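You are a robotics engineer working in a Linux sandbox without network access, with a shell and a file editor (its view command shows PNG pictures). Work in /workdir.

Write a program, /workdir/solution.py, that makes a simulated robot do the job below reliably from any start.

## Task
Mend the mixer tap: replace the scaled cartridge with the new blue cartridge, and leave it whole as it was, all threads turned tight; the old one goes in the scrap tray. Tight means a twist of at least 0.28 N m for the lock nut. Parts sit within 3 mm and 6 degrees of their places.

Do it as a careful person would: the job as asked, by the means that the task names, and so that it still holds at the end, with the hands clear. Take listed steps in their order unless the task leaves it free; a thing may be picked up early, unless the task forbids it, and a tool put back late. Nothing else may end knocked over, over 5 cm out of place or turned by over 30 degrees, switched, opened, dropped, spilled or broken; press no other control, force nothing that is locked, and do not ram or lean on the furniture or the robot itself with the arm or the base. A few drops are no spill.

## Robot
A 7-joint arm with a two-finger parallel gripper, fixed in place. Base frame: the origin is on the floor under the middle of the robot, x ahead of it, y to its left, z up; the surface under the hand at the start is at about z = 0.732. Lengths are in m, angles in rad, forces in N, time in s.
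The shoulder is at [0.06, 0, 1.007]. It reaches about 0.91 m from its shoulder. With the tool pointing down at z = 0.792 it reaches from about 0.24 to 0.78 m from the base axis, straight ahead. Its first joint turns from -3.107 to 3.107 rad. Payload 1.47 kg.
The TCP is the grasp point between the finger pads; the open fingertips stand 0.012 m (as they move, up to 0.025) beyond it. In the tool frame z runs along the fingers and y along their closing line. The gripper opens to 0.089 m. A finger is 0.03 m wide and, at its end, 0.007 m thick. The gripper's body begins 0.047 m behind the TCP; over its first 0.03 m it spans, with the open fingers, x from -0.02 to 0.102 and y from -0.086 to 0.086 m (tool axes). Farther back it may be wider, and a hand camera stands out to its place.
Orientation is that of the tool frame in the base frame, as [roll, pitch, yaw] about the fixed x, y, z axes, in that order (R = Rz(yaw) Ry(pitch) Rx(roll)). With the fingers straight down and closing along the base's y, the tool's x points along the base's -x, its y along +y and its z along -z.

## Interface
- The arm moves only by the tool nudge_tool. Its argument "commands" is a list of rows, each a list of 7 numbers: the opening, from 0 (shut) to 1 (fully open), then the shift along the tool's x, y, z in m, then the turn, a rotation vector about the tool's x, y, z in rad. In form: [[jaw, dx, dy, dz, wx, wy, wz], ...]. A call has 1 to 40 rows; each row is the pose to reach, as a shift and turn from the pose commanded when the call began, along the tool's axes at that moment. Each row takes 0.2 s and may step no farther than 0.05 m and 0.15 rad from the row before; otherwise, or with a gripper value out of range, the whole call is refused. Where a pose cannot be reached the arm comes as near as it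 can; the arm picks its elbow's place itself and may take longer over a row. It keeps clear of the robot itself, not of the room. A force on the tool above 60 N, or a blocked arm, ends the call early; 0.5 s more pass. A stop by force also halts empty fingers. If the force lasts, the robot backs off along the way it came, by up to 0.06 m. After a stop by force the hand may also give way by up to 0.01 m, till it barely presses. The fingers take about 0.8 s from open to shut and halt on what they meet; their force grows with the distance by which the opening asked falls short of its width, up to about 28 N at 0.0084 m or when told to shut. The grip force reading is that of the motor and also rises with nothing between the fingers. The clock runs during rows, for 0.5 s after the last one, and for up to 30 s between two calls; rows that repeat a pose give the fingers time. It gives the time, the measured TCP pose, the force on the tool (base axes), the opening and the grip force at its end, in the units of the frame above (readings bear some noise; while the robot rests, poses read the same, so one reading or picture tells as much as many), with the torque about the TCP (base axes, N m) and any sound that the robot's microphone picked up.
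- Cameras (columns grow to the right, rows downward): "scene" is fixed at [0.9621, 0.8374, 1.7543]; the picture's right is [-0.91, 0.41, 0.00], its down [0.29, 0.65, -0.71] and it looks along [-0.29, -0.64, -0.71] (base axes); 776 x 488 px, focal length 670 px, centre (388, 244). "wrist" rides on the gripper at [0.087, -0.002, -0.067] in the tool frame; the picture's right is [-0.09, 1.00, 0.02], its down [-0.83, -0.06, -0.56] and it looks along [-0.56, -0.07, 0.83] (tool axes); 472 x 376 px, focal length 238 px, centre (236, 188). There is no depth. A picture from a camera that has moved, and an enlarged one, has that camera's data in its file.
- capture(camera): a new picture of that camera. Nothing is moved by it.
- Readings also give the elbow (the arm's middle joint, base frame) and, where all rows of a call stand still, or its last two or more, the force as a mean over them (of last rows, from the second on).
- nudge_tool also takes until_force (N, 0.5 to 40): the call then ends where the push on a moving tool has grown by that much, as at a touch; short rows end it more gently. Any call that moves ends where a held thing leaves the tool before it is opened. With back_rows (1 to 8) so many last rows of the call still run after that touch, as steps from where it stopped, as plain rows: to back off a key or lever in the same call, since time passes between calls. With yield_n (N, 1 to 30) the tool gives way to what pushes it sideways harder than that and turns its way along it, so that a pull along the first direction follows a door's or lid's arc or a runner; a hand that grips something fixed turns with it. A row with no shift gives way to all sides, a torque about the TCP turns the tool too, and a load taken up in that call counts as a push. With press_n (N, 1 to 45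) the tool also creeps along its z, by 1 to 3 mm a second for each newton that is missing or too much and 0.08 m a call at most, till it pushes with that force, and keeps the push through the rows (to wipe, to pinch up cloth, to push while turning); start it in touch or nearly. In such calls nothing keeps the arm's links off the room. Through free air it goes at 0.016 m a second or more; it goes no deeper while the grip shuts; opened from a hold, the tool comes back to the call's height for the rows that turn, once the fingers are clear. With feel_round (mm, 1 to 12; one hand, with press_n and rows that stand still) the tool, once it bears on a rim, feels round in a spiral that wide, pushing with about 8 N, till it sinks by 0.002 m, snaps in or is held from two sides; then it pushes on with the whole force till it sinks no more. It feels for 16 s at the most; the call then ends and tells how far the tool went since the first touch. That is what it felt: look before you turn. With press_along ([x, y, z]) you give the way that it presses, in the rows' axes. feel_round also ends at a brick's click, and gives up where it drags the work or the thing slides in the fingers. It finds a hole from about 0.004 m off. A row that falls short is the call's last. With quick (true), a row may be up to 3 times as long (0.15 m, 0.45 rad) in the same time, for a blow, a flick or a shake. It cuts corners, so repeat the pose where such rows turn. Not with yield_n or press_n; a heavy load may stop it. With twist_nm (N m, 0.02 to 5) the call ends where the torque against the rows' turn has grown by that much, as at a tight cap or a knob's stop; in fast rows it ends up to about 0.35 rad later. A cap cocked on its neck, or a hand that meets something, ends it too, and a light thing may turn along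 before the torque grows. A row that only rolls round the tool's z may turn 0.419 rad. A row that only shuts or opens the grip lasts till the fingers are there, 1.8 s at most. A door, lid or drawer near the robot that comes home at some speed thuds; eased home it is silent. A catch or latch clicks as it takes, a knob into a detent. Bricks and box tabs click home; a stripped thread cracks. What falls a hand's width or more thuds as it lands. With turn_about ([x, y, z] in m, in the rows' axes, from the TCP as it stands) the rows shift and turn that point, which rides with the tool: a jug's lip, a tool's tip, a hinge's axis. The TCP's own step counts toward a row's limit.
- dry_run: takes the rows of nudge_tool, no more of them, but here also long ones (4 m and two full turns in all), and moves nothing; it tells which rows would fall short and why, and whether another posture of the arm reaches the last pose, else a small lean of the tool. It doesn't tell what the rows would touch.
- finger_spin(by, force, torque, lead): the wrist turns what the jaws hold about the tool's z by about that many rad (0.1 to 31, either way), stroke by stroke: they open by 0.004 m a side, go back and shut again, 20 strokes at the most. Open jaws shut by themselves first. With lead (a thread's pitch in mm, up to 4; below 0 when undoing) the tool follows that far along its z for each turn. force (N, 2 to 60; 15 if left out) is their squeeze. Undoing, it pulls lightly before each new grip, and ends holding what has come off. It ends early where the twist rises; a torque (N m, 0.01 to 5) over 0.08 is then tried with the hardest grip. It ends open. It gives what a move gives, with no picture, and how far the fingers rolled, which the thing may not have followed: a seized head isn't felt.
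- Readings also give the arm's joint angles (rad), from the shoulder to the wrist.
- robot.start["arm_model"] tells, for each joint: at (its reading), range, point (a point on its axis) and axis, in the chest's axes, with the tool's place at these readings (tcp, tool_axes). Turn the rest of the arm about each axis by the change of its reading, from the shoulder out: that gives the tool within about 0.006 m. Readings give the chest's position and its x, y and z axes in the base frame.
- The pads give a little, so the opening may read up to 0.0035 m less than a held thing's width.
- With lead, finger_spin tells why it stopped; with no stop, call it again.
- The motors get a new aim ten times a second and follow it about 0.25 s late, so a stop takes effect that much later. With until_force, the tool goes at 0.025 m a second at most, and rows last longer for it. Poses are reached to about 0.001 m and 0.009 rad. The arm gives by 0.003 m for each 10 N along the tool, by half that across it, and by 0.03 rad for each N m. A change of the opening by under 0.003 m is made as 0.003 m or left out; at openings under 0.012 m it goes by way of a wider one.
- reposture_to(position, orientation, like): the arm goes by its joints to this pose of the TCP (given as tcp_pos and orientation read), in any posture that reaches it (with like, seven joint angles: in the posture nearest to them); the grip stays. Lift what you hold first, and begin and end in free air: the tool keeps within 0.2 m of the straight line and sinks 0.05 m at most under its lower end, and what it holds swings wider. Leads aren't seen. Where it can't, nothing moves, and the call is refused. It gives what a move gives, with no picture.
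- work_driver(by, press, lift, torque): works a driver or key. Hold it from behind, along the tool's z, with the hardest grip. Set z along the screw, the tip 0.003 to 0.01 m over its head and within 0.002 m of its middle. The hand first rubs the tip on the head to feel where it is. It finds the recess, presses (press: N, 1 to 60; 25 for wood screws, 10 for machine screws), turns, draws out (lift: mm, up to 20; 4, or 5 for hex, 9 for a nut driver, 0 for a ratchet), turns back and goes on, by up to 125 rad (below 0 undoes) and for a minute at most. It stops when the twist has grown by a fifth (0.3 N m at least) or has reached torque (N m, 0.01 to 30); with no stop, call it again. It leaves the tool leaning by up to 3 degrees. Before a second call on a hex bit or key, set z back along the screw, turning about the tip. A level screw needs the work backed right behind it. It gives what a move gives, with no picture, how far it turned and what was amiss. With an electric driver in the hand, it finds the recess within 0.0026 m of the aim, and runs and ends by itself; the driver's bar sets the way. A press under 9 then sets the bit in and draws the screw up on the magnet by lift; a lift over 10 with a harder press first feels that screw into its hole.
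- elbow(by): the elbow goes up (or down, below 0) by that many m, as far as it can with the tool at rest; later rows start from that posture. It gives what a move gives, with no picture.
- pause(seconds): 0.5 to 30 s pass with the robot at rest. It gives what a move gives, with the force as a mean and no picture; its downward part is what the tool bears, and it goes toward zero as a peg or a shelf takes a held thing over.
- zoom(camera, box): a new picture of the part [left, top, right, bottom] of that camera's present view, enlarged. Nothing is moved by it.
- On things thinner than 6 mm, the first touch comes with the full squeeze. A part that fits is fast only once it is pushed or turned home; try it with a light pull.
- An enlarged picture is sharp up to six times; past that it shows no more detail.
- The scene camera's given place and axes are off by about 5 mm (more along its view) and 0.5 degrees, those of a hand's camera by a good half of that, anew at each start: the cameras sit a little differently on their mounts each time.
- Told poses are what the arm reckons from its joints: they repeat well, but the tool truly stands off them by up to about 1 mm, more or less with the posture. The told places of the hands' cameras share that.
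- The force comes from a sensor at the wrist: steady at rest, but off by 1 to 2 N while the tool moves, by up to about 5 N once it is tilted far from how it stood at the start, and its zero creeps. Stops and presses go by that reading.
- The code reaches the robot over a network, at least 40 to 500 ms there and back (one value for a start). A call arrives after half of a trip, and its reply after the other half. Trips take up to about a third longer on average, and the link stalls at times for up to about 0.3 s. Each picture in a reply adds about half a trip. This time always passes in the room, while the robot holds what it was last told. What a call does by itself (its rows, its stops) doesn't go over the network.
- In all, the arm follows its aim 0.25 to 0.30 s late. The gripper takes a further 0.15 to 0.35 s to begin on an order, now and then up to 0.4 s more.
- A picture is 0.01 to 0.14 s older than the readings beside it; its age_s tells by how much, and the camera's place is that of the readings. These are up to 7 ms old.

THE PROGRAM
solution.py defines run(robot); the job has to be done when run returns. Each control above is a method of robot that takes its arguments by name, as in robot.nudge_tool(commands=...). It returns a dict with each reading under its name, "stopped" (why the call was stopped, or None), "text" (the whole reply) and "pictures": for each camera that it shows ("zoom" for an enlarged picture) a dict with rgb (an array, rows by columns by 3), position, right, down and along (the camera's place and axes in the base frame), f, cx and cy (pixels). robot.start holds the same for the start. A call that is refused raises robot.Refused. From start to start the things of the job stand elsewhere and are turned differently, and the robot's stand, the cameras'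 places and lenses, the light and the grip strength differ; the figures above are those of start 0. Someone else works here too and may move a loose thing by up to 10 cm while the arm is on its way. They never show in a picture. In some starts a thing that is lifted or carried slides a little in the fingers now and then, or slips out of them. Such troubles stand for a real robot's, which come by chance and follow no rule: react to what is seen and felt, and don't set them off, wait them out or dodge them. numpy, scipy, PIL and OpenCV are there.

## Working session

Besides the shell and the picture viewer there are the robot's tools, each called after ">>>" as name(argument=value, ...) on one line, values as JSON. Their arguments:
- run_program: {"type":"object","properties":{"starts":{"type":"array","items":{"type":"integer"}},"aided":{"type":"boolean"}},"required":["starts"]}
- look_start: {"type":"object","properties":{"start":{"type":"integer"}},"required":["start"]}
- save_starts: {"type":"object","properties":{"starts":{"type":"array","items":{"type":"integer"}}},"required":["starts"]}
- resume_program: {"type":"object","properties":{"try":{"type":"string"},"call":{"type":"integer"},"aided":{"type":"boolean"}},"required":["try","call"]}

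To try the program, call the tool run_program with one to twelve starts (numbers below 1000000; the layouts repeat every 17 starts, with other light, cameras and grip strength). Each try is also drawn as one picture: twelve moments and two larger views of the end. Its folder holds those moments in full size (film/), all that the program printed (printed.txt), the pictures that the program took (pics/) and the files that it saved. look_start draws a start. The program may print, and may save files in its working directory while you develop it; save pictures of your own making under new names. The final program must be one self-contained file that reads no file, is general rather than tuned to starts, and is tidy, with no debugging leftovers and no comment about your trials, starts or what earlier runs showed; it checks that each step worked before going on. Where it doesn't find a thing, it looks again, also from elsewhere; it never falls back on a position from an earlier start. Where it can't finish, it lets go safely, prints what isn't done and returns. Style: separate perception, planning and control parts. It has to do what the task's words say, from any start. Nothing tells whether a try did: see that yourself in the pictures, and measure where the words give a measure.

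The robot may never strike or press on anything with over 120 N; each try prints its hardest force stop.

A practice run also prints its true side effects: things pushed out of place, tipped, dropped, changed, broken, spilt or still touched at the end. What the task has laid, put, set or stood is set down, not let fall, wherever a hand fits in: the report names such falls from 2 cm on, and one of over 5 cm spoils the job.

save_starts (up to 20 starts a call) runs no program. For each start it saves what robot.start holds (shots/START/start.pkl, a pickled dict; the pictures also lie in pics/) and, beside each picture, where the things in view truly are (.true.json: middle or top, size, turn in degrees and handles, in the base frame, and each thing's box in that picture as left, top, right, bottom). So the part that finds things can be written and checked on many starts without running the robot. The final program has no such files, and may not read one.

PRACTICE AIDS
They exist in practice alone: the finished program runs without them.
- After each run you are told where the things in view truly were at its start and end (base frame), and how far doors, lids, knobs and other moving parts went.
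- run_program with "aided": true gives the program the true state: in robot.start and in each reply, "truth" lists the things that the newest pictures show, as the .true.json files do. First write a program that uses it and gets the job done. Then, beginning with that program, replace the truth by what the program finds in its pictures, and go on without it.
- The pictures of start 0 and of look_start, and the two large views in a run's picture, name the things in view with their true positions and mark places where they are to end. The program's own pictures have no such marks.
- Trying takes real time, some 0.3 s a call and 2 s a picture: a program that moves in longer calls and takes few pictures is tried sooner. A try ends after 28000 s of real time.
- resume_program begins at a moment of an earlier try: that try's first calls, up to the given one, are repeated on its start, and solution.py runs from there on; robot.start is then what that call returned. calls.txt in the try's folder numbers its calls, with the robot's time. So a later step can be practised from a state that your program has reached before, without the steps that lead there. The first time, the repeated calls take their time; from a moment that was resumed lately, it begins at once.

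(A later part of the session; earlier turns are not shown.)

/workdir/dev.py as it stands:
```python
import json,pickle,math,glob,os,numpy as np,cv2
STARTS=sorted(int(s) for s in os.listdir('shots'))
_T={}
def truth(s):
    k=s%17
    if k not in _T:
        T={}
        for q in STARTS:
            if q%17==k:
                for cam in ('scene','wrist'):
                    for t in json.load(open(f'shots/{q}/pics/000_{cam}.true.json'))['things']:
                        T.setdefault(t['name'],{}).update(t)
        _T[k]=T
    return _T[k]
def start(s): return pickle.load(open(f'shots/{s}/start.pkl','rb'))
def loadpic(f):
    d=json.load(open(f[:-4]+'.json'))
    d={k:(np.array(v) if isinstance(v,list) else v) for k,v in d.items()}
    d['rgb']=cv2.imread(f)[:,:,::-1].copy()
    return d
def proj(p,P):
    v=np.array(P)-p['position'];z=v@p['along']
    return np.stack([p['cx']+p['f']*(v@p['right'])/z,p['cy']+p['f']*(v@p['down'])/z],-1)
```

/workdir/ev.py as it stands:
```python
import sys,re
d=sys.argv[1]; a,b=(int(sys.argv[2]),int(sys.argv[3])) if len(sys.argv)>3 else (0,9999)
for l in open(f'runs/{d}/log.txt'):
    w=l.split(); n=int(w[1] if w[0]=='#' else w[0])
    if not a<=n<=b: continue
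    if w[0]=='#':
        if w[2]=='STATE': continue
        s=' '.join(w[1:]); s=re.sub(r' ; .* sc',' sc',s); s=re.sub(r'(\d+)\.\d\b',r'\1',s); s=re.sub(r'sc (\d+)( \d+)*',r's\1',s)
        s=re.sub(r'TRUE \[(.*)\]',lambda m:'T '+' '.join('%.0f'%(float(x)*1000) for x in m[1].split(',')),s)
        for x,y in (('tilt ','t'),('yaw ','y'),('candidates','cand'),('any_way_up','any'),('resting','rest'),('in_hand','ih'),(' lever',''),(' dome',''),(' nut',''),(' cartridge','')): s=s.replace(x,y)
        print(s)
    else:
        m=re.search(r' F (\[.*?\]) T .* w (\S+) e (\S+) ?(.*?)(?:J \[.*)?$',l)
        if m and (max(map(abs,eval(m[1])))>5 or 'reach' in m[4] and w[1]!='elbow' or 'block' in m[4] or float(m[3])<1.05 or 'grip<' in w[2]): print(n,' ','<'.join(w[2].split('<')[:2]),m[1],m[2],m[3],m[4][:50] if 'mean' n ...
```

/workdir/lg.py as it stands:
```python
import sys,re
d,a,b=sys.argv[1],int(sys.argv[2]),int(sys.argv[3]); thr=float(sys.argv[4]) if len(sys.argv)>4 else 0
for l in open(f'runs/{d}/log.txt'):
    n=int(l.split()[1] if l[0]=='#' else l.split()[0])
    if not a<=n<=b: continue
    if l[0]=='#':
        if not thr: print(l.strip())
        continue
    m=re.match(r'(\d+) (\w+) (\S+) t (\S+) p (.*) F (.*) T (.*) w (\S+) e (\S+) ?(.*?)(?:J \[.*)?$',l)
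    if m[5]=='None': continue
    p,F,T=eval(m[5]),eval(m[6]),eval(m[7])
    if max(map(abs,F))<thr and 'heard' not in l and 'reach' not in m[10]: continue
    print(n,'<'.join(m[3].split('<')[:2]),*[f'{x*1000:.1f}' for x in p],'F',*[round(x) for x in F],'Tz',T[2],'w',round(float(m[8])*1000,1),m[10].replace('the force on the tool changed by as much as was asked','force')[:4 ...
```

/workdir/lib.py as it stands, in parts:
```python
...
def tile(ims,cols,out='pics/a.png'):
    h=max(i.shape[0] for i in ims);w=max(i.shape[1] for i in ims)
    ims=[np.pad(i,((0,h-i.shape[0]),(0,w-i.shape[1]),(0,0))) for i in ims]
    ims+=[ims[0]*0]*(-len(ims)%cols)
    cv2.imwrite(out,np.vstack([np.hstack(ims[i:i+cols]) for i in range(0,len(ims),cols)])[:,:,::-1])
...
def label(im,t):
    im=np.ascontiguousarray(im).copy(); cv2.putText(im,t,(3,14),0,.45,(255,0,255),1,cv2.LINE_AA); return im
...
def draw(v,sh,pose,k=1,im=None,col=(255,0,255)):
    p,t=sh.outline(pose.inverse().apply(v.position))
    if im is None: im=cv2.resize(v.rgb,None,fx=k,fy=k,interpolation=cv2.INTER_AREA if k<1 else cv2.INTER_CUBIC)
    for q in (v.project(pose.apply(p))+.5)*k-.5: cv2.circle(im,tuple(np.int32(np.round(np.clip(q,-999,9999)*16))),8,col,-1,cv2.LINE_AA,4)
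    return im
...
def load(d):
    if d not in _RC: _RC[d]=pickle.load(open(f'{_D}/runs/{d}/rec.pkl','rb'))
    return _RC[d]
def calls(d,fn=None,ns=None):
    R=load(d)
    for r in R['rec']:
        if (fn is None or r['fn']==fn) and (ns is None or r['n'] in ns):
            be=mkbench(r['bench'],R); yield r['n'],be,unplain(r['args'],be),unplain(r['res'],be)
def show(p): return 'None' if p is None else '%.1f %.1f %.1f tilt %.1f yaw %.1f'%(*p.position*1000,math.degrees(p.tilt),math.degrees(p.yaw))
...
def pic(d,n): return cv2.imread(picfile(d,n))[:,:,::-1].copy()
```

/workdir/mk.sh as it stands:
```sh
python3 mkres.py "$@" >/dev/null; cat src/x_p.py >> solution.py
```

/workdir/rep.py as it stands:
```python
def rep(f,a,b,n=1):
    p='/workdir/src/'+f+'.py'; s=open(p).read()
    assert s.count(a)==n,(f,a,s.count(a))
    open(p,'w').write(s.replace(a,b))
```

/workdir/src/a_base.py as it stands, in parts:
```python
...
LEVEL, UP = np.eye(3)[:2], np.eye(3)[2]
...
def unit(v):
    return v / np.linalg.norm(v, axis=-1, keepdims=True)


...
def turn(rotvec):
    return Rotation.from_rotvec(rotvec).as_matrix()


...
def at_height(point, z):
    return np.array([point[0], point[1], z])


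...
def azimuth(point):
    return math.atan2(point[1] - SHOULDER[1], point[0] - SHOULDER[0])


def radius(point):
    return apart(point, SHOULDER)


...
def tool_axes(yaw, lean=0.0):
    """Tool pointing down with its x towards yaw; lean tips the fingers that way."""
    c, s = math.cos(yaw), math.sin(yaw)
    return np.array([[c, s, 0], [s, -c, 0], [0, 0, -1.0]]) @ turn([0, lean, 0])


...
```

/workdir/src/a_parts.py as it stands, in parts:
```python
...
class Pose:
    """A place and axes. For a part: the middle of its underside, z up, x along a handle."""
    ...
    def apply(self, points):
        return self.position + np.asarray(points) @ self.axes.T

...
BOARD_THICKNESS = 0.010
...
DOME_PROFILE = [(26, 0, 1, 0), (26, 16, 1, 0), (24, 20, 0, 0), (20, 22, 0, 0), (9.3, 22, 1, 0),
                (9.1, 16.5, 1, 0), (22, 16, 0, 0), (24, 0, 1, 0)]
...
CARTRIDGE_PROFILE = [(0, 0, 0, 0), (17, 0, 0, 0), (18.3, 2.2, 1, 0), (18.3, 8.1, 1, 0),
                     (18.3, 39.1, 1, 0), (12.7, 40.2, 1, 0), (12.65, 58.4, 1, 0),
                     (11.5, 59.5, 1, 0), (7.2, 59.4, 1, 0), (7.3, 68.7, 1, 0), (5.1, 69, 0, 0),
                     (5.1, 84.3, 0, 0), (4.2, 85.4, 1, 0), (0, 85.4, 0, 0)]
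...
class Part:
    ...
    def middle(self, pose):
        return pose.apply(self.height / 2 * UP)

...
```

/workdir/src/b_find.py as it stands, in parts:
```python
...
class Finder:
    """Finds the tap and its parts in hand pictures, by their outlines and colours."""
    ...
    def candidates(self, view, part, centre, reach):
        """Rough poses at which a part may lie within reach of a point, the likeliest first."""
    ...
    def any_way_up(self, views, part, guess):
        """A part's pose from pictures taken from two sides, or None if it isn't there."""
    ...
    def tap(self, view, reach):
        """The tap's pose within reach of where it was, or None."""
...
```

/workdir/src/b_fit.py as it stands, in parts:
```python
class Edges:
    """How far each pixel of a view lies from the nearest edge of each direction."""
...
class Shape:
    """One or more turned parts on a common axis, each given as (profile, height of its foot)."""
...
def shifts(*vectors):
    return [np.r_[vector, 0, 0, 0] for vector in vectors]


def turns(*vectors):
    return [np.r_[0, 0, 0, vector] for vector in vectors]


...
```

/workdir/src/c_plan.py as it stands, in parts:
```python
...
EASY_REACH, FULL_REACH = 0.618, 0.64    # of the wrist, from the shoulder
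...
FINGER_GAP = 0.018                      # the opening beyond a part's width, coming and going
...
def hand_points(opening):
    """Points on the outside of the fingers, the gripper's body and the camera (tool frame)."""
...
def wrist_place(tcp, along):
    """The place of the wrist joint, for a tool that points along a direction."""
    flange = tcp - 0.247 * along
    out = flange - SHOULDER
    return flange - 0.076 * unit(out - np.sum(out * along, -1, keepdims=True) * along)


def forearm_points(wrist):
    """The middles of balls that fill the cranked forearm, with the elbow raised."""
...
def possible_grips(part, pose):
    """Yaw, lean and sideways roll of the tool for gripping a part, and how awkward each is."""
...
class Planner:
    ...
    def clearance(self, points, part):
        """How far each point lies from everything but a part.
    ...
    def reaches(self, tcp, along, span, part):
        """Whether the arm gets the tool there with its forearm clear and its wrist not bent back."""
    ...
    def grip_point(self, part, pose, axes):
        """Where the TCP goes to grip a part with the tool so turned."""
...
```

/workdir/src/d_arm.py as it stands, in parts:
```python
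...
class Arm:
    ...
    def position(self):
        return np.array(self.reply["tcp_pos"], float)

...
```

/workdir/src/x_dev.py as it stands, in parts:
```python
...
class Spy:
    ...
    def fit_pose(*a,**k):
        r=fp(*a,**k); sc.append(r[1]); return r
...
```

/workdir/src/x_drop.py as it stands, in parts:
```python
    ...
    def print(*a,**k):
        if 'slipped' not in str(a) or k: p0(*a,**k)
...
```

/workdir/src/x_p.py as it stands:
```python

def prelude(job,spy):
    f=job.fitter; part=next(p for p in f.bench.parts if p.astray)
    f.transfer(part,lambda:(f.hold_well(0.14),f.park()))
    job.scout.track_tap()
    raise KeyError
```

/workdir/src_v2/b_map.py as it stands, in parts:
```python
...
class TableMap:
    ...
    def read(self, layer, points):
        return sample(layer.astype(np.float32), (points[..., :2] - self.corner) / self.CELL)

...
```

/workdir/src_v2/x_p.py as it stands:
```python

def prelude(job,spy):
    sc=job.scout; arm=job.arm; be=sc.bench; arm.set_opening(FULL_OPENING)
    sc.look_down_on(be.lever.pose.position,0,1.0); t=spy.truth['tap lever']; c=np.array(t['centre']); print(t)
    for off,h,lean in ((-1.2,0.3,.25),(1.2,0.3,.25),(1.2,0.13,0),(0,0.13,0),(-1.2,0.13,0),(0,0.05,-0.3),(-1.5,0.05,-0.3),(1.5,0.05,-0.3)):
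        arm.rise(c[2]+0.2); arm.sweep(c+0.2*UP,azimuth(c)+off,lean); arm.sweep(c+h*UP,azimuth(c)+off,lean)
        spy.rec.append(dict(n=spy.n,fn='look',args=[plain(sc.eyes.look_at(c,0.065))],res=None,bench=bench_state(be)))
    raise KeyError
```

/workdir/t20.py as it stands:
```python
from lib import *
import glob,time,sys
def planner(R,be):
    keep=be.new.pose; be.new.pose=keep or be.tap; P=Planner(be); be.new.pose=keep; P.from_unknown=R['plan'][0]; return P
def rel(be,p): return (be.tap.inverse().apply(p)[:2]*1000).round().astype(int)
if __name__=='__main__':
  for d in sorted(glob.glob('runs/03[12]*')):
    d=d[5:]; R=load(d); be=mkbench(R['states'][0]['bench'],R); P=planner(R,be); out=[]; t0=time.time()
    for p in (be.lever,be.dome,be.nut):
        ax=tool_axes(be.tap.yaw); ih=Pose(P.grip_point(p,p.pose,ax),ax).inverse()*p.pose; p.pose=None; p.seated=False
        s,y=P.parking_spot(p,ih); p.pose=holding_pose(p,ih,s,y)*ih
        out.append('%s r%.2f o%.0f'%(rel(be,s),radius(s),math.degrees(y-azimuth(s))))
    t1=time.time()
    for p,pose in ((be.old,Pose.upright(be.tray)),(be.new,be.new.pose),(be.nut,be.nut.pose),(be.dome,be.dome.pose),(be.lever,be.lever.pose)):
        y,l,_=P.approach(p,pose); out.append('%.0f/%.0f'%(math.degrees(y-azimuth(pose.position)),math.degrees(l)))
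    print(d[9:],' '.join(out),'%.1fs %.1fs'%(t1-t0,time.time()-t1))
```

```bash
cd /workdir && grep -h DROP runs/048*/log.txt | cut -c1-120; python3 ev.py 048_start333 195 421 | cut -c1-150 | grep -v "slide<\|screw<\| tap \|set_opening"
```

```text
# 96 DROP dome [120. 103. 176.] -> [112. 157.   9.] tilt 151
# 204 DROP nut [ 84.  66. 176.] -> [58. 41. 34.] tilt 0
# 392 DROP new cartridge [ 17. -38. 137.] -> [107. -37.  33.] tilt 138
# 98 DROP dome [-10. -54. 170.] -> [  -9. -113.   10.] tilt 180
# 67 DROP lever [140.  90. 141.] -> [94. 42. 37.] tilt 90
# 181 DROP nut [135.  20. 183.] -> unseen tilt 0
# 166 DROP dome [-47. -15. 164.] -> [-74. -43.   9.] tilt 180
# 242 DROP new cartridge [194. -48.  67.] -> [194. -51.  43.] tilt 0
# 405 DROP dome [212.  -6. 183.] -> [235.   3.  11.] tilt 0
# 473 DROP lever [-122.  -44.  126.] -> [-157.  -45.   13.] tilt 0
201 ih 1 0 30 t179 y-104 s71 T 456 481 923 t0
201 spot [121. 103. 0.] r 0.5964 [90. 0.]
204 DROP [ 84. 66. 176.] -> [58. 41. 34.] t0
205 MISHAP a part slipped out of the fingers
211 cand 389 507 751 t14 y-10 s71 T 392 514 771 t0
215 any 390 514 761 t0 y-13 s63 T 392 514 771 t0
215 approach [-30. 5. 0.]
218 rest 391 514 761 t0 y-13 s66 T 392 514 771 t0
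221 rest 391 514 760 t1 y-14 s38 T 392 514 771 t0
223 rest 395 516 764 t0 y-17 s26 T 392 514 771 t0
223 MISHAP the fingers did not get round the
225 approach [45. 0. 0.]
228 rest 390 516 764 t0 y-12 s54 T 392 514 771 t0
231 rest 390 515 760 t0 y-13 s76 T 392 514 771 t0
231 MISHAP the fingers did not get round the
233 approach [75. 0. 0.]
236 rest 390 514 760 t0 y-14 s63 T 392 514 771 t0
239 rest 391 514 760 t1 y-14 s66 T 392 514 771 t0
239 MISHAP the fingers did not get round the
241 approach [105. 0. 0.]
244 rest 390 514 760 t1 y-12 s63 T 392 514 771 t0
247 rest 390 514 761 t1 y-12 s68 T 392 514 771 t0
247 MISHAP the fingers did not get round the
249 approach [-30. 5. 0.]
252 rest 391 514 761 t1 y-13 s66 T 392 514 771 t0
255 rest 391 514 760 t0 y-13 s41 T 392 514 771 t0
257 rest 396 517 766 t1 y-13 s26 T 392 514 771 t0
257 MISHAP the fingers did not get round the
259 approach [-30. 30. 0.]
264 rest 392 514 766 t1 y-13 s58 T 392 514 771 t0
267 rest 391 514 762 t0 y-13 s72 T 392 514 771 t0
269 rest 391 514 761 t1 y-13 s71 T 392 514 771 t0
275 ih -12 0 36 t149 y44 s72 T 392 514 931 t0
275 spot [164. 108. 0.] r 0.6203 [45. 0.]
281 ih -12 0 36 t148 y44 s77 T 286 577 922 t1
285 ih -12 0 36 t148 y45 s75 T 286 577 772 t1
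289 rest 284 578 737 t0 y73 s79 T 286 577 747 t0
300 ih old 1 -0 71 t179 y-0 s35 T 456 481 851 t1
304 ih old 1 -1 71 t178 y-0 s39 T 456 481 854 t1
308 ih old 1 -0 72 t178 y-0 s42 T 456 481 858 t1
312 ih old 1 -0 71 t179 y-0 s44 T 456 481 861 t1
316 ih old 1 -0 72 t178 y-0 s41 T 456 482 864 t1
319 ih old 1 -0 71 t179 y-0 s40 T 456 482 867 t1
322 ih old -3 -0 72 t176 y-0 s40 T 456 482 869 t1
326 ih old 0 -0 71 t179 y-0 s44 T 457 482 872 t1
329 ih old -0 -0 72 t178 y-0 s42 T 456 482 875 t1
332 ih old 0 -0 72 t179 y-0 s43 T 456 482 877 t1
335 ih old 0 -0 71 t178 y-0 s44 T 456 483 879 t2
338 ih old -4 -0 72 t175 y-0 s43 T 456 483 881 t2
341 ih old -1 -0 72 t178 y-0 s45 T 456 483 883 t2
344 ih old -0 -0 72 t178 y-0 s48 T 456 483 886 t2
348 ih old -2 -0 72 t176 y-0 s52 T 456 483 889 t3
351 ih old -1 -0 72 t176 y-0 s53 T 456 484 892 t3
356 ih old -1 -0 72 t176 y-0 s52 T 457 484 916 t4
356 approach old [0. 0. 0.]
359 approach old [0. 0. 0.]
361 ih old -2 -0 72 t176 y-0 s56 T 540 292 916 t1
365 ih old -2 -0 72 t176 y-0 s59 T 541 292 809 t1
369 rest old 540 292 740 t0 y31 s72 T 542 292 782 t0
373 rest old 540 292 740 t0 y31 s68 T 542 292 782 t0
373 approach new [ 0. 10. 0.]
377 rest new 341 669 738 t0 y-3 s60 T 342 668 778 t0
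380 rest new 341 669 738 t0 y-3 s55 T 342 668 778 t0
382 rest new 340 668 735 t0 y-3 s68 T 342 668 778 t0
388 ih new -10 0 68 t170 y70 s57 T 343 667 918 t1
392 DROP new [ 17. -38. 137.] -> [107. -37. 33.] t138
393 MISHAP a part slipped out of the fingers
399 cand new 447 583 734 t10 y-16 s32 T 440 594 770 t138
403 any new None s17 T 440 594 770 t138
405 cand new s28 T 440 594 770 t138
407 cand new 457 559 857 t14 y-14 s25 T 440 594 770 t138
411 any new None s11 T 440 594 770 t138
413 cand new s42 T 440 594 770 t138
415 cand new s43 T 440 594 770 t138
417 cand new s21 T 440 594 770 t138
419 cand new s59 T 440 594 770 t138
421 cand new s25 T 440 594 770 t138
```

```bash
cd /workdir && for d in runs/0*; do if [ -f $d/log.txt ] && ! grep -q DROP $d/log.txt; then n=$(grep -c "left the tool" $d/log.txt); m=$(grep -c "MISHAP.*slipped" $d/log.txt); l=$(wc -l < $d/calls.txt); if [ $m -gt 0 ]; then echo $d $n $m $l; grep -A12 "MISHAP.*slipped" $d/log.txt | grep "MISHAP\|any_way\|STATE" | cut -c1-150; fi; fi; done; ls runs | wc -l; ls runs | cut -c1-3 | uniq -c | awk '$1>1' | tr '\n' ' '
```

```text
runs/031_start0 1 1 496
# 164 MISHAP a part slipped out of the fingers
# 166 STATE 2
runs/031_start200 2 2 513
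# 165 MISHAP a part slipped out of the fingers
# 167 STATE 2
# 280 MISHAP a part slipped out of the fingers
# 282 STATE 4
runs/032_start309 3 1 553
# 280 MISHAP a part slipped out of the fingers
# 282 STATE 4
runs/036_start313 1 1 84
# 64 MISHAP a part slipped out of the fingers
# 66 STATE 0
101
      6 022       2 023      11 024       2 030       6 031      11 032       8 036      12 043       7 048 
```

```bash
cd /workdir && python3 ev.py 048_start334 95 206 | cut -c1-150 | grep -v "slide<\|screw<\| tap \|set_opening"; echo; python3 ev.py 048_start336 60 133 | cut -c1-150;  echo; python3 ev.py 048_start337 175 200 | cut -c1-150
```

```text
95 ih -0 0 26 t179 y0 s73 T 610 -33 920 t0
95 spot [ 25. -112. 0.] r 0.658 [0. 0.]
98 DROP [-10. -54. 170.] -> [ -9. -113. 10.] t180
99 MISHAP a part slipped out of the fingers
105 cand 719 -29 745 t9 y-19 s69 T 722 -30 749 t180
109 any 720 -34 726 t11 y-2 s43 T 722 -30 749 t180
109 approach [-81. 0. 0.]
112 rest 722 -34 726 t11 y-2 s30 T 722 -30 749 t180
115 rest 721 -32 723 t10 y-2 s28 T 722 -30 749 t180
117 rest None s33 T 722 -30 749 t180
117 MISHAP the fingers did not get round the
123 cand 719 -29 745 t8 y-12 s75 T 722 -30 749 t180
127 any 721 -35 727 t13 y-0 s42 T 722 -30 749 t180
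127 approach [-88. 25. 0.]
130 rest 721 -35 727 t13 y-0 s33 T 722 -30 749 t180
133 rest 722 -33 725 t10 y-0 s34 T 722 -30 749 t180
135 rest 721 -33 725 t10 y-0 s37 T 722 -30 749 t180
135 MISHAP the fingers did not get round the
137 approach [0. 0. 0.]
140 rest 721 -33 725 t10 y-0 s27 T 722 -30 749 t180
143 rest None s25 T 722 -30 749 t180
143 MISHAP the is not where it was
149 cand 719 -29 745 t8 y5 s74 T 722 -30 749 t180
153 any 720 -35 725 t12 y0 s42 T 722 -30 749 t180
153 approach [-86. 0. 0.]
156 rest 722 -34 725 t12 y0 s30 T 722 -30 749 t180
159 rest None s26 T 722 -30 749 t180
161 rest 721 -32 724 t9 y0 s29 T 722 -30 749 t180
161 MISHAP the fingers did not get round the
163 approach [0. 0. 0.]
166 rest 716 -31 724 t9 y0 s36 T 722 -30 749 t180
169 rest None s24 T 722 -30 749 t180
169 MISHAP the is not where it was
175 cand 721 -30 745 t8 y-7 s74 T 722 -30 749 t180
179 any 721 -34 726 t11 y-2 s43 T 722 -30 749 t180
179 approach [-77. 0. 0.]
182 rest 723 -34 726 t11 y-2 s29 T 722 -30 749 t180
185 rest 721 -31 723 t8 y-2 s28 T 722 -30 749 t180
187 rest None s33 T 722 -30 749 t180
187 MISHAP the fingers did not get round the
193 cand 719 -29 744 t9 y-28 s73 T 722 -30 749 t180
197 any 721 -34 724 t11 y0 s42 T 722 -30 749 t180
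197 approach [0. 0. 0.]
200 rest 716 -31 724 t11 y0 s39 T 722 -30 749 t180
203 rest None s24 T 722 -30 749 t180
205 rest None s21 T 722 -30 749 t180

61 ih -0 -0 28 t179 y0 s69 T 417 570 922 t0
61 spot [139. 90. 0.] r 0.6236 [90. 0.]
63 ih -0 -0 28 t179 y-0 s72 T 246 596 922 t0
67 DROP [140. 90. 141.] -> [94. 42. 37.] t90
68 MISHAP a part slipped out of the fingers
74 cand 233 443 713 t7 y-28 s37 T 345 584 767 t90
78 any None s10 T 345 584 767 t90
82 any None s18 T 345 584 767 t90
84 cand 396 637 777 t117 y-69 s34 T 345 584 767 t90
89 any None s13 T 345 584 767 t90
91 cand s16 T 345 584 767 t90
93 cand s38 T 345 584 767 t90
95 cand 148 638 734 t178 y7 s37 T 345 584 767 t90
99 any None s24 T 345 584 767 t90
103 any None s8 T 345 584 767 t90
107 any None s7 T 345 584 767 t90
109 cand 186 379 778 t114 y-60 s41 T 345 584 767 t90
113 any None s8 T 345 584 767 t90
117 any None s17 T 345 584 767 t90
119 cand 478 325 759 t115 y-29 s36 T 345 584 767 t90
123 any None s16 T 345 584 767 t90
127 any None s19 T 345 584 767 t90
131 any None s17 T 345 584 767 t90
133 cand s61 T 345 584 767 t90

178 ih 0 0 30 t179 y-111 s79 T 431 460 930 t0
178 spot [189. 39. 0.] r 0.5566 [-22. 0.]
181 DROP [135. 20. 183.] -> unseen t0
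182 MISHAP a part slipped out of the fingers
188 cand 227 435 749 t178 y-3 s62
192 any 227 433 744 t177 y-3 s52
```

```bash
cd /workdir && for x in "031_start0 161 178" "031_start200 162 178" "031_start200 276 294" "032_start309 276 294" "036_start313 60 78"; do echo "== $x"; python3 lg.py $x | grep -v "sweep<look\|back_out\|set_opening" | cut -c1-170; done; grep -h "left the tool" runs/031_start0/log.txt | cut -c150-400
```

```text
== 031_start0 161 178
# 161 in_hand nut 1.8 -0.2 29.8 tilt 179.4 yaw -149.7 sc 73
162 bring<set_down 551.0 284.8 954.8 F 0 0 -1 Tz 0.0 w 40.3 
163 close_in<bring 551.7 285.1 867.5 F 0 0 0 Tz -0.01 w 30.1 heard: thud | stopped in row 5: the held
164 close_in<bring 551.5 285.0 867.5 F 0 0 0 Tz -0.01 w 0.0 
# 164 MISHAP a part slipped out of the fingers
# 166 STATE 2
168 rise<look_down_on 551.1 285.0 1071.0 F 0 0 0 Tz -0.02 w 89.0 
# 170 candidates nut 544.0 281.4 727.4 tilt 15.7 yaw -9.6 ; 507.6 225.8 763.1 tilt 70.5 yaw -11.9 ; 641.7 290.2 772.5 tilt 174.9 yaw 23.6 sc 75 75 53 48 TRUE [0.552, 0.28
# 174 any_way_up nut 551.2 285.0 739.3 tilt 2.7 yaw -7.3 sc 51 51 28 TRUE [0.552, 0.286, 0.752] tilt 0
# 174 approach nut [30.  0.]
175 sweep<travel 552.1 285.4 950.0 F -1 0 0 Tz -0.01 w 89.0 
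# 177 resting nut 551.1 284.7 739.3 tilt 2.7 yaw -7.0 sc 55 TRUE [0.552, 0.286, 0.752] tilt 0
178 close_in<reach_for 551.8 285.0 801.9 F 0 1 0 Tz -0.01 w 58.9 
== 031_start200 162 178
# 162 in_hand nut 1.0 -0.1 31.4 tilt 179.9 yaw -98.9 sc 76
163 bring<set_down 245.4 588.8 939.3 F 0 0 -1 Tz 0.0 w 40.4 
164 close_in<bring 243.8 588.3 792.7 F 0 0 0 Tz 0.01 w 30.0 stopped in row 8: the held thing left th
165 close_in<bring 243.9 588.3 792.7 F 0 0 1 Tz 0.01 w 0.0 
# 165 MISHAP a part slipped out of the fingers
# 167 STATE 2
169 rise<look_down_on 243.5 588.3 1070.9 F 0 0 0 Tz 0.0 w 88.8 
# 171 candidates nut 244.5 585.3 724.9 tilt 9.6 yaw 8.0 ; 224.4 701.6 737.8 tilt 91.2 yaw -41.7 ; 242.1 686.0 735.3 tilt 89.2 yaw -39.5 sc 73 73 60 54 TRUE [0.246, 0.589,
# 175 any_way_up nut 244.8 588.7 727.4 tilt 1.5 yaw 10.8 sc 63 63 35 TRUE [0.246, 0.589, 0.739] tilt 0
# 175 approach nut [0. 0.]
176 sweep<travel 245.3 588.9 933.8 F 0 0 1 Tz 0.01 w 88.8 
# 178 resting nut 244.1 588.4 727.4 tilt 1.5 yaw 10.1 sc 59 TRUE [0.246, 0.589, 0.739] tilt 0
== 031_start200 276 294
276 slide<take 143.3 643.9 806.7 F 0 0 0 Tz 0.0 w 24.0 
277 rise<take 143.7 643.8 936.7 F 0 1 -1 Tz 0.0 w 24.0 
# 278 in_hand new cartridge 0.5 0.2 67.5 tilt 179.6 yaw 82.9 sc 55
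279 sweep<travel 257.7 619.0 936.1 F 0 1 1 Tz 0.0 w 0.0 heard: thud | stopped in row 4: the held
280 sweep<travel 258.2 618.9 936.3 F 0 0 0 Tz 0.0 w 0.0 
# 280 MISHAP a part slipped out of the fingers
# 282 STATE 4
284 rise<look_down_on 254.2 605.7 1069.6 F 0 1 0 Tz 0.0 w 88.8 
# 286 candidates new cartridge 201.1 633.2 727.4 tilt 0.4 yaw -5.3 sc 56 55 42 40 TRUE [0.202, 0.633, 0.771] tilt 0
# 290 any_way_up new cartridge 201.0 633.1 729.3 tilt 0.0 yaw -5.3 sc 72 72 30 TRUE [0.202, 0.633, 0.771] tilt 0
# 290 approach new cartridge [0. 0.]
291 sweep<travel 200.4 632.5 894.3 F 0 1 0 Tz 0.0 w 88.8 
# 293 resting new cartridge 201.0 633.3 729.3 tilt 0.0 yaw -5.3 sc 68 TRUE [0.202, 0.633, 0.771] tilt 0
294 close_in<reach_for 201.2 633.3 856.1 F 0 1 1 Tz 0.01 w 42.3 
== 032_start309 276 294
276 slide<take 600.7 419.2 807.3 F 0 0 -2 Tz 0.01 w 24.9 
277 slide<take 600.7 419.7 810.7 F 0 0 -2 Tz 0.0 w 24.9 
278 slide<take 600.8 419.6 813.6 F 0 0 -2 Tz 0.01 w 24.9 
279 rise<take 600.5 419.4 904.8 F 0 0 0 Tz 0.0 w 0.0 stopped in row 5: the held thing left th
280 rise<take 600.7 419.4 904.9 F 0 0 0 Tz 0.0 w 0.0 
# 280 MISHAP a part slipped out of the fingers
# 282 STATE 4
284 rise<look_down_on 561.8 388.4 1068.4 F 0 -1 -1 Tz 0.01 w 88.5 
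# 286 candidates new cartridge 598.6 420.2 744.3 tilt 1.0 yaw 11.6 sc 61 61 35 27 TRUE [0.6, 0.42, 0.78] tilt 0
# 290 any_way_up new cartridge 599.0 418.6 736.1 tilt 0.2 yaw 11.6 sc 53 53 25 TRUE [0.6, 0.42, 0.78] tilt 0
# 290 approach new cartridge [0. 0.]
291 sweep<travel 598.1 419.3 905.5 F 0 0 -1 Tz 0.01 w 88.5 
# 293 resting new cartridge 599.0 419.4 736.1 tilt 0.2 yaw 11.6 sc 68 TRUE [0.6, 0.42, 0.78] tilt 0
294 close_in<reach_for 599.7 418.7 863.5 F 0 0 0 Tz 0.0 w 42.9 
== 036_start313 60 78
60 sweep<travel 173.3 674.9 951.6 F 0 0 -1 Tz 0.01 w 43.9 
# 61 in_hand lever 0.2 -0.3 27.9 tilt 179.5 yaw 0.1 sc 65
62 bring<set_down 171.9 674.9 951.9 F 0 0 -1 Tz 0.01 w 43.9 
63 close_in<bring 172.1 675.0 877.8 F 0 0 0 Tz 0.01 w 20.5 heard: thud | stopped in row 5: the held
64 close_in<bring 171.7 674.9 877.7 F 0 0 0 Tz 0.01 w 0.0 
# 64 MISHAP a part slipped out of the fingers
# 66 STATE 0
68 rise<look_down_on 163.4 625.1 1070.6 F 0 0 0 Tz 0.01 w 88.3 
# 70 candidates lever  sc 52 52 49 37 TRUE [0.231, 0.886, 0.755] tilt 174
# 72 candidates lever  sc 49 45 45 45 TRUE [0.231, 0.886, 0.755] tilt 174
# 74 candidates lever  sc 30 27 17 17 TRUE [0.231, 0.886, 0.755] tilt 174
# 76 candidates lever  sc 57 56 51 44 TRUE [0.231, 0.886, 0.755] tilt 174
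# 78 candidates lever  sc 58 51 50 47 TRUE [0.231, 0.886, 0.755] tilt 174
opped in row 5: the held thing left the tool; the commanded pose is now the measured one
```

```bash
cd /workdir && sed -n 28,75p src/b_find.py; cat > t28.py <<'E'
from lib import *
tile([label(pic(d,n),'%s %d'%(d,n)) for d,n in (('048_start333',399),('048_start334',105),('048_start334',107),('048_start334',109),('048_start336',74),('048_start337',188))],3)
E
python3 t28.py
```

```text
    def turned_by_handle(self, edges, pose):
        """An upturned lever's pose turned as its handle's edges tell, or None."""
        axes = pose.axes @ turn(np.radians(np.arange(360))[:, None] * UP)
        scores = agreement(edges, Strip(*HANDLE_EDGES, self.bench.scale), pose, pose.position[None], axes, 8e-4)
        return Pose(pose.position, axes[scores.argmax()]) if scores.max() > 0.35 else None

    def fit(self, edges, part, guess, freedoms):
        """A part's pose round a guess, and how well it agrees with the pictures."""
        bench, view = self.bench, edges[0].view
        if part is bench.nut:
            freedoms = freedoms + turns(0.2 * guess.axes[:, 2])
        pose, score = fit_pose(edges, self.shapes[part], guess, freedoms, part.middle(guess))
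        if bench.lowest(part, pose) < bench.tap.position[2] - 2 * BOARD_THICKNESS:
            return pose, 0.0
        if part is bench.lever and pose.tilt < UPTURNED:
            turned = (self.turned_by_dots(seen.view, pose) for seen in edges)
            return next(((found, score) for found in turned if found is not None), (pose, 0.0))
        if part.profile is CARTRIDGE_PROFILE:
            body = pose.apply(np.linspace(0.05, 0.55, 12)[:, None] * part.height * UP)
            spots = view.project(body[:, None] + 0.011 * np.vstack([np.eye(3), -np.eye(3)]))
            if (blue_mask(sample(view.rgb, spots)).mean() > 0.2) != (part is bench.new):
                return pose, 0.0
        return pose, score

    def in_hand(self, view, part, guess):
        """The pose in the tool's frame of a part between the fingers, or None."""
        edges, tool = [Edges(view)], Pose(*view.tool)
        x, y, z = tool.axes.T
        best = (None, 0.0)
        for slid, tipped in ((0, 0), (0.006, 0), (0.003, 0.25), (0.003, -0.25), (0.014, 0)):
            start = tool * guess
            start = Pose(*(a[0] for a in moved_poses(start, part.middle(start),
                                                     np.r_[slid * z, tipped * y][None])))
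            freedoms = shifts(0.0025 * x, 0.001 * y, 0.0025 * z) + turns(0.07 * y, 0.015 * x)
            best = max(best, self.fit(edges, part, start, freedoms), key=lambda found: found[1])
            if best[1] > 0.52:
                break
        return tool.inverse() * best[0] if best[1] > 0.3 else None

    def resting(self, view, part):
        """The pose of a part that should lie within millimetres of where it was, or None."""
        guess, freedoms = part.pose, shifts(*0.002 * LEVEL)
        if math.sin(guess.tilt) > 0.7:
            freedoms += shifts(0.007 * np.cross(UP, guess.axes[:, 2])) + turns(0.05 * UP)
        if view.depth(guess.position) < 0.2:
            freedoms += shifts(0.001 * unit(view.position - guess.position)) + turns(*0.015 * LEVEL)
        pose, score = self.fit([Edges(view)], part, guess, freedoms)
```

View /workdir/pics/a.png

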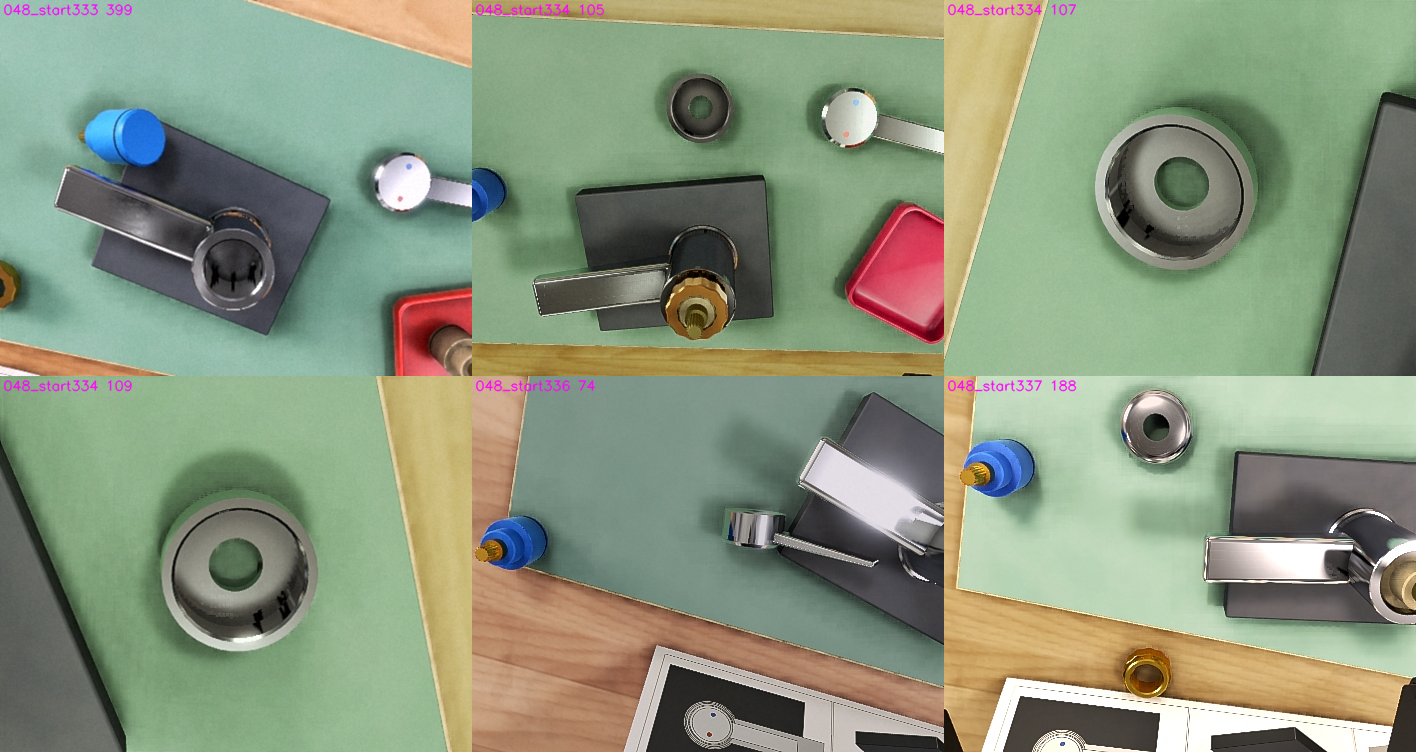

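```bash
cd /workdir && cat > t29.py <<'E'
from lib import *
import lib
S=[]
for d in ('048_start334','036_start315','036_start318','048_start339'):
    for n,be,(views,part,guess),res in calls(d,'any_way_up'):
        if part.name=='dome': S.append((d,n,be,views,guess,res)); print(d,n,show(res),be.scale,be.tap.position[2]); break
ims=[]
def prof(ri,hf,rh,rf): return [(26, 0, 1, 0), (26, 16, 1, 0), (24, 20, 0, 0), (20, 22, 0, 0), (9.3, 22, 1, 0),(rh, hf, 1, 0), (rf, hf, 1, 0), (ri, 0, 1, 0)]
for d,n,be,views,guess,res in S:
    E=[Edges(v,True) for v in views]; out=[]
    for pr in (DOME_PROFILE,prof(22.2,16.5,9.1,22),prof(22.4,18,9.1,22.2),prof(22.6,16.5,9.1,22.4),prof(22.4,15,9.1,22.2)):
        sh=Shape([(pr,0.)],be.scale); g=Pose(at_height(guess.position,be.tap.position[2]+be.dome.height),turn([math.pi,0,0]))
        p,s=fit_pose(E,sh,g,shifts(*0.003*LEVEL,0.002*UP)+turns(*0.03*LEVEL)); out.append('%.2f z%.1f'%(s,(p.position[2]-g.position[2])*1000))
        if pr[-1][0]==22.2: ims+=[draw(v,sh,p,2)[170:590,260:680] for v in views]
    print(d,out)
tile(ims,4)
E
python3 t29.py
```

```text
048_start334 109 720.8 -34.9 726.8 tilt 11.9 yaw -2.2 0.9219918771461257 0.7392661522785783
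036_start315 112 664.4 333.2 751.8 tilt 178.8 yaw -0.0 0.9314875577568955 0.742670877935969
036_start318 159 379.1 494.4 771.5 tilt 179.8 yaw -12.8 0.9823664601828043 0.7496232223284164
048_start339 177 550.6 468.7 761.1 tilt 179.6 yaw -0.0 0.8873994660189387 0.7379776773479457
048_start334 ['0.41 z2.0', '0.45 z0.9', '0.46 z2.2', '0.48 z1.8', '0.43 z1.7']
036_start315 ['0.41 z-7.1', '0.41 z-3.8', '0.43 z-4.0', '0.45 z-4.7', '0.41 z-4.0']
036_start318 ['0.57 z0.3', '0.70 z0.4', '0.67 z0.8', '0.68 z0.4', '0.61 z0.6']
048_start339 ['0.48 z3.6', '0.61 z3.7', '0.62 z4.0', '0.63 z3.4', '0.59 z3.6']
```

View /workdir/pics/a.png

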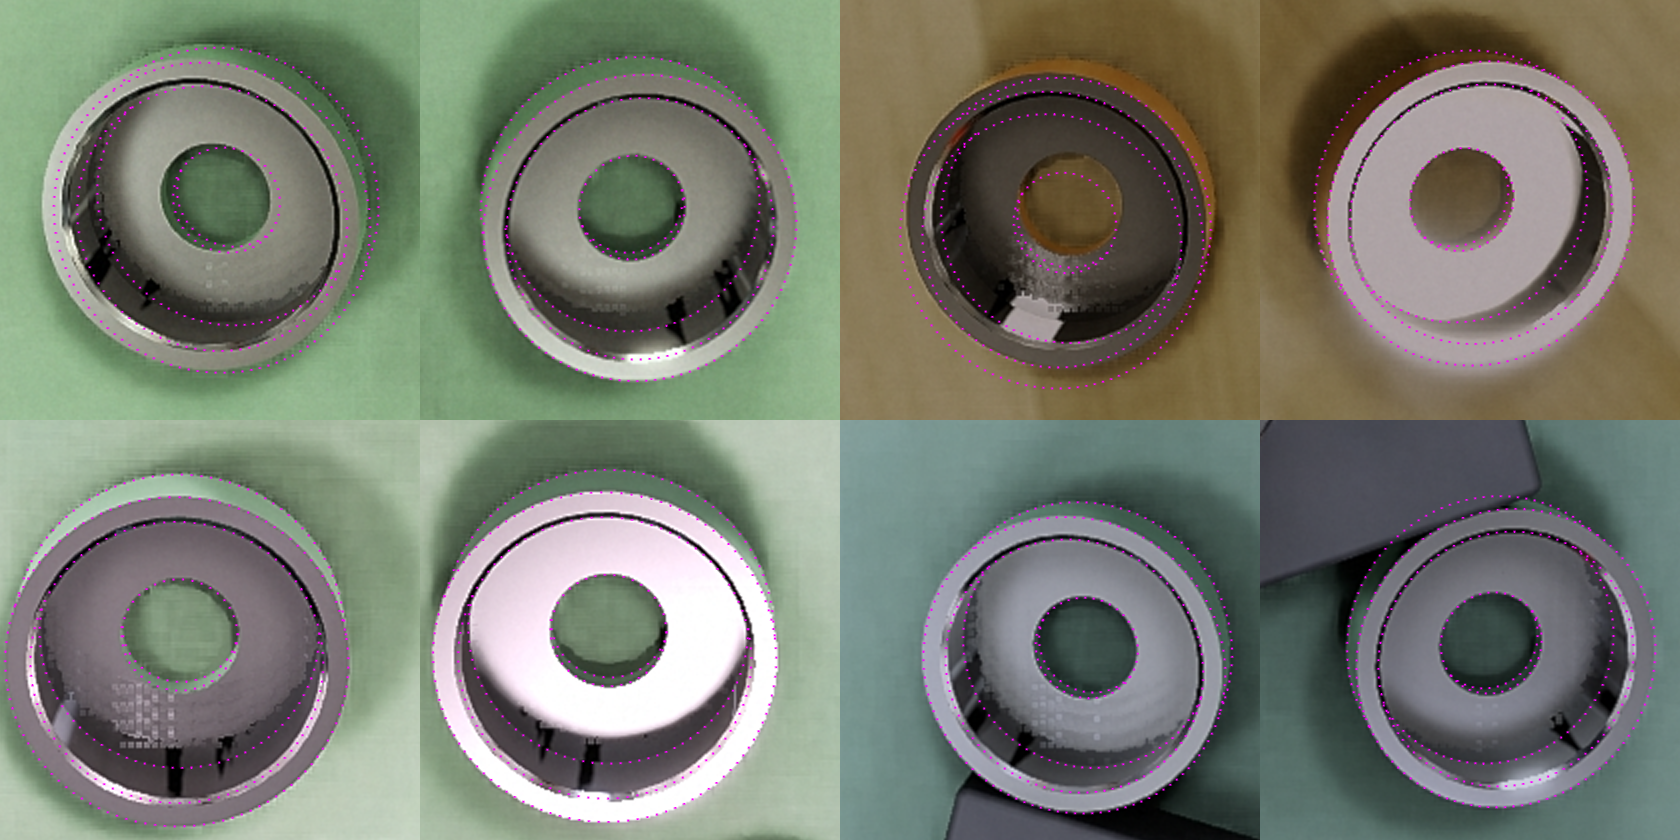

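```bash
cd /workdir && python3 - <<'E'
from rep import rep
rep('a_parts','(9.1, 16.5, 1, 0), (22, 16, 0, 0), (24, 0, 1, 0)]','(9.1, 16.5, 1, 0), (22.2, 16.5, 0, 0), (22.4, 0, 1, 0)]')
E
cat > t30.py <<'E'
from lib import *
import lib,glob,re,sys,time
from multiprocessing import Pool
cv2.setNumThreads(1)
def cases(d):
    T={}
    for l in open(f'runs/{d}/log.txt'):
        m=re.match(r'# (\d+) any_way_up .* TRUE \[(.*)\] tilt (\d+)',l)
        if m: T[int(m[1])]=(np.array(eval(m[2])),int(m[3]))
    if not T: return []
    out=[]; seen=[]
    for n,be,(views,part,guess),res in calls(d,'any_way_up'):
        if n not in T: continue
        c,t=T[n]; near=np.linalg.norm(np.cross(unit(c-views[0].position),unit(part.middle(guess)-views[0].position)))<.14
        key=(part.name,tuple((c*200).round()),near,tuple((guess.position*30).round()))
        if key in seen or (n<50 and int(d[-1])%3): continue
        seen.append(key); t0=time.time(); F=Finder(be); p=F.any_way_up(views,part,guess)
        if p is None: r='none' if not near else 'MISS'
        else:
            m=p.apply([0.0355*be.scale*bool(part.handle),0,part.height*(.55 if part.handle else .5)]); e=(m-c)*1000
            r=('ok' if np.linalg.norm(e)<9 and abs(math.degrees(p.tilt)-t)<12 else 'BAD')+' e %.1f %.1f tilt %.0f'%(np.linalg.norm(e[:2]),e[2],math.degrees(p.tilt))
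        out.append((d,n,part.name[:5],t,r,'%.2f'%getattr(F,'sc',0),'%.0fs'%(time.time()-t0)))
    return out
if __name__=='__main__':
    ds=[d[5:-8] for d in sorted(glob.glob('runs/0[3-9]*/rec.pkl'))]
    A=[x for o in Pool(2).map(cases,ds,1) for x in o]
    for x in A:
        if x[4][:2] not in('ok','no') or len(sys.argv)>1: print(*x)
    ok=np.array([[float(v) for v in (x[4].split()[2],x[4].split()[3],abs(float(x[4].split()[5])-x[3]))] for x in A if x[4][:2]=='ok'])
    print(len(A),'ok',len(ok),'none',sum(x[4]=='none' for x in A),'rms',np.sqrt((ok**2).mean(0)),'max',abs(ok).max(0))
    print('ok scores',sorted(x[5] for x in A if x[4][:2]=='ok')[:12],'none',sorted(x[5] for x in A if x[4]=='none')[-8:])
E
time OMP_NUM_THREADS=1 python3 t30.py
```

```text
048_start333 403 new c 138 MISS 0.00 5s
048_start333 411 new c 138 MISS 0.00 5s
048_start336 82 lever 90 MISS 0.00 5s
93 ok 56 none 34 rms [1.1549 2.1897 1.232 ] max [2.2 5.4 4. ]
ok scores ['0.00', '0.00', '0.00', '0.00', '0.00', '0.00', '0.00', '0.00', '0.00', '0.00', '0.00', '0.00'] none ['0.00', '0.00', '0.00', '0.00', '0.00', '0.00', '0.00', '0.00']
real	3m4.152s
user	5m50.103s
sys	0m5.862s
```

```bash
cd /workdir && python3 - <<'E'
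from rep import rep
rep('b_find','''    if part.profile is not CARTRIDGE_PROFILE:
        tilts += [(math.pi - 0.5, 6), (math.pi, 1)]
''','''    if part.profile is CARTRIDGE_PROFILE:
        tilts += [(1.1, 12), (2.25, 12)]
    else:
        tilts += [(math.pi - 0.5, 6), (math.pi, 1)]
''')
rep('b_find','bench.tap.position[2] - 2 * BOARD_THICKNESS:','bench.tap.position[2] - 2 * BOARD_THICKNESS:')
E
cat > t31.py <<'E'
from lib import *
from t20 import planner
d='048_start337'; R=load(d)
n,be,(views,part,guess),res=list(calls(d,'any_way_up'))[-1]
part.pose=res; P=planner(R,be); g=be.ground
print(radius(res.position),g.read(P.from_unknown,res.position),g.read(P.from_board,res.position))
hand=hand_points(2*part.radius+FINGER_GAP); out=[]
for yaw,lean,roll,a in possible_grips(part,res):
    ax=tool_axes(yaw,lean); t=Pose(P.grip_point(part,res,ax),ax)
    w=wrist_place(t.position,ax[:,2])
    out.append((P.clearance(t.apply(hand),part).min(),math.degrees(yaw-azimuth(res.position)),math.degrees(lean),P.reaches(t.position,ax[:,2],FULL_REACH,part),P.clearance(forearm_points(w),part).min()))
print(np.array(sorted(out)[::-1][:12])); print(np.array([o for o in sorted(out)[::-1] if o[3]][:5]))
for n,be,a,res in calls('048_start333','candidates',[399,405]):
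    print([show(p) for p in Finder(be).candidates(*a)])
for n,be,a,res in calls('048_start333','any_way_up',[403]):
    print(show(Finder(be).any_way_up(*a)))
E
python3 t31.py
```

```text
0.46434210094742356 -0.019107245 0.044655304
[[ -0.0363 -15.       5.       0.       0.0145]
 [ -0.0375 -15.       0.       0.       0.04  ]
 [ -0.038  -15.     -40.       1.       0.0931]
 [ -0.0388 -15.      -5.       1.       0.0618]
 [ -0.0389 -15.     -35.       1.       0.1014]
 [ -0.0389 -15.      10.       0.      -0.0113]
 [ -0.0394 -30.       0.       0.       0.04  ]
 [ -0.0396 -30.      10.       0.      -0.0091]
 [ -0.0396 -30.       5.       0.       0.0157]
 [ -0.0397 -15.     -30.       1.       0.1076]
 [ -0.0398 -15.     -10.       1.       0.0839]
 [ -0.0398 -30.      -5.       1.       0.0617]]
[[ -0.038  -15.     -40.       1.       0.0931]
 [ -0.0388 -15.      -5.       1.       0.0618]
 [ -0.0389 -15.     -35.       1.       0.1014]
 [ -0.0397 -15.     -30.       1.       0.1076]
 [ -0.0398 -15.     -10.       1.       0.0839]]
['459.1 576.8 802.8 tilt 138.4 yaw 123.4', '459.1 560.4 853.4 tilt 13.2 yaw -31.9']
['460.2 577.9 798.2 tilt 137.6 yaw 90.9']
460.0 573.9 810.4 tilt 156.9 yaw 57.6
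```

```bash
cd /workdir && python3 - <<'E'
from rep import rep
rep('c_plan','if room < -0.015:','if room < -0.045:')
E
grep -h STATE runs/048_start33[347]/log.txt | tr '\n' ' '; ./mk.sh 048_start333:@395 048_start334:@101 048_start337:@184
```

```text
# 43 STATE 0 # 72 STATE 1 # 99 STATE 1 # 138 STATE 2 # 207 STATE 2 # 225 STATE 2 # 233 STATE 2 # 241 STATE 2 # 249 STATE 2 # 259 STATE 2 # 289 STATE 3 # 373 STATE 4 # 395 STATE 4 # 43 STATE 0 # 74 STATE 1 # 101 STATE 1 # 119 STATE 1 # 137 STATE 1 # 145 STATE 1 # 163 STATE 1 # 171 STATE 1 # 189 STATE 1 # 43 STATE 0 # 73 STATE 1 # 108 STATE 2 # 184 STATE 2 
```

>>> resume_program(try="048_start334", call=101, aided=true)

```text
start 334: the program ran to its end; ended at 364 s after 130 calls; force stops 0; side effects: none; picture: runs/049_start334/film.png
truly, at the start (base frame, m): blue cartridge middle [0.655, 0.139, 0.778], turned 59.0 degrees; cover dome middle [0.609, -0.033, 0.86], turned -174.0 degrees; tap lever middle [0.606, 0.0, 0.884], turned -174.0 degrees; scrap tray top [0.593, -0.213, 0.743], turned -27.0 degrees; mixer tap leaflet middle [0.371, -0.068, 0.861], turned 87.0 degrees; mixer tap middle [0.606, -0.003, 0.794], turned -174.0 degrees; scrap tray middle [0.593, -0.213, 0.75], turned -27.0 degrees; green work board middle [0.646, -0.018, 0.734], turned 89.0 degrees
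truly, at the end (base frame, m): blue cartridge middle [0.655, 0.139, 0.778], turned 59.0 degrees; lock nut middle [0.609, -0.033, 0.854], turned -174.0 degrees; cover dome middle [0.718, 0.004, 0.749], turned -101.0 degrees; tap lever middle [0.711, -0.172, 0.751], turned -12.0 degrees; scaled cartridge middle [0.609, -0.033, 0.848], turned -174.0 degrees; scrap tray top [0.593, -0.213, 0.743], turned -27.0 degrees; mixer tap middle [0.606, -0.003, 0.794], turned -174.0 degrees; green work board middle [0.646, -0.018, 0.734], turned 89.0 degrees; scrap tray middle [0.593, -0.213, 0.75], turned -27.0 degrees; mixer tap leaflet middle [0.371, -0.068, 0.861], turned 87.0 degrees
prelude over
```

>>> resume_program(try="048_start337", call=184, aided=true)

```text
start 337: the program ran to its end; ended at 411 s after 74 calls; force stops 0; side effects: none; picture: runs/050_start337/film.png
truly, at the start (base frame, m): blue cartridge middle [0.223, 0.634, 0.779], turned -7.0 degrees; cover dome middle [0.431, 0.461, 0.868], turned -121.0 degrees; tap lever middle [0.4, 0.479, 0.895], turned -121.0 degrees; scrap tray top [0.539, 0.305, 0.74], turned -34.0 degrees; mixer tap leaflet middle [0.245, 0.308, 0.859], turned 136.0 degrees
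truly, at the end (base frame, m): blue cartridge middle [0.223, 0.634, 0.779], turned -7.0 degrees; lock nut middle [0.248, 0.524, 0.746], turned -97.0 degrees; cover dome middle [0.333, 0.608, 0.747], turned -159.0 degrees; tap lever middle [0.585, 0.425, 0.749], turned 42.0 degrees; scaled cartridge middle [0.431, 0.461, 0.855], turned -121.0 degrees; scrap tray top [0.539, 0.305, 0.74], turned -34.0 degrees; mixer tap middle [0.402, 0.477, 0.797], turned -121.0 degrees; green work board middle [0.432, 0.507, 0.731], turned 139.0 degrees; scrap tray middle [0.539, 0.305, 0.747], turned -34.0 degrees; mixer tap leaflet middle [0.228, 0.283, 0.859], turned 143.0 degrees
219 mishap: a part slipped out of the fingers nut
prelude over
```

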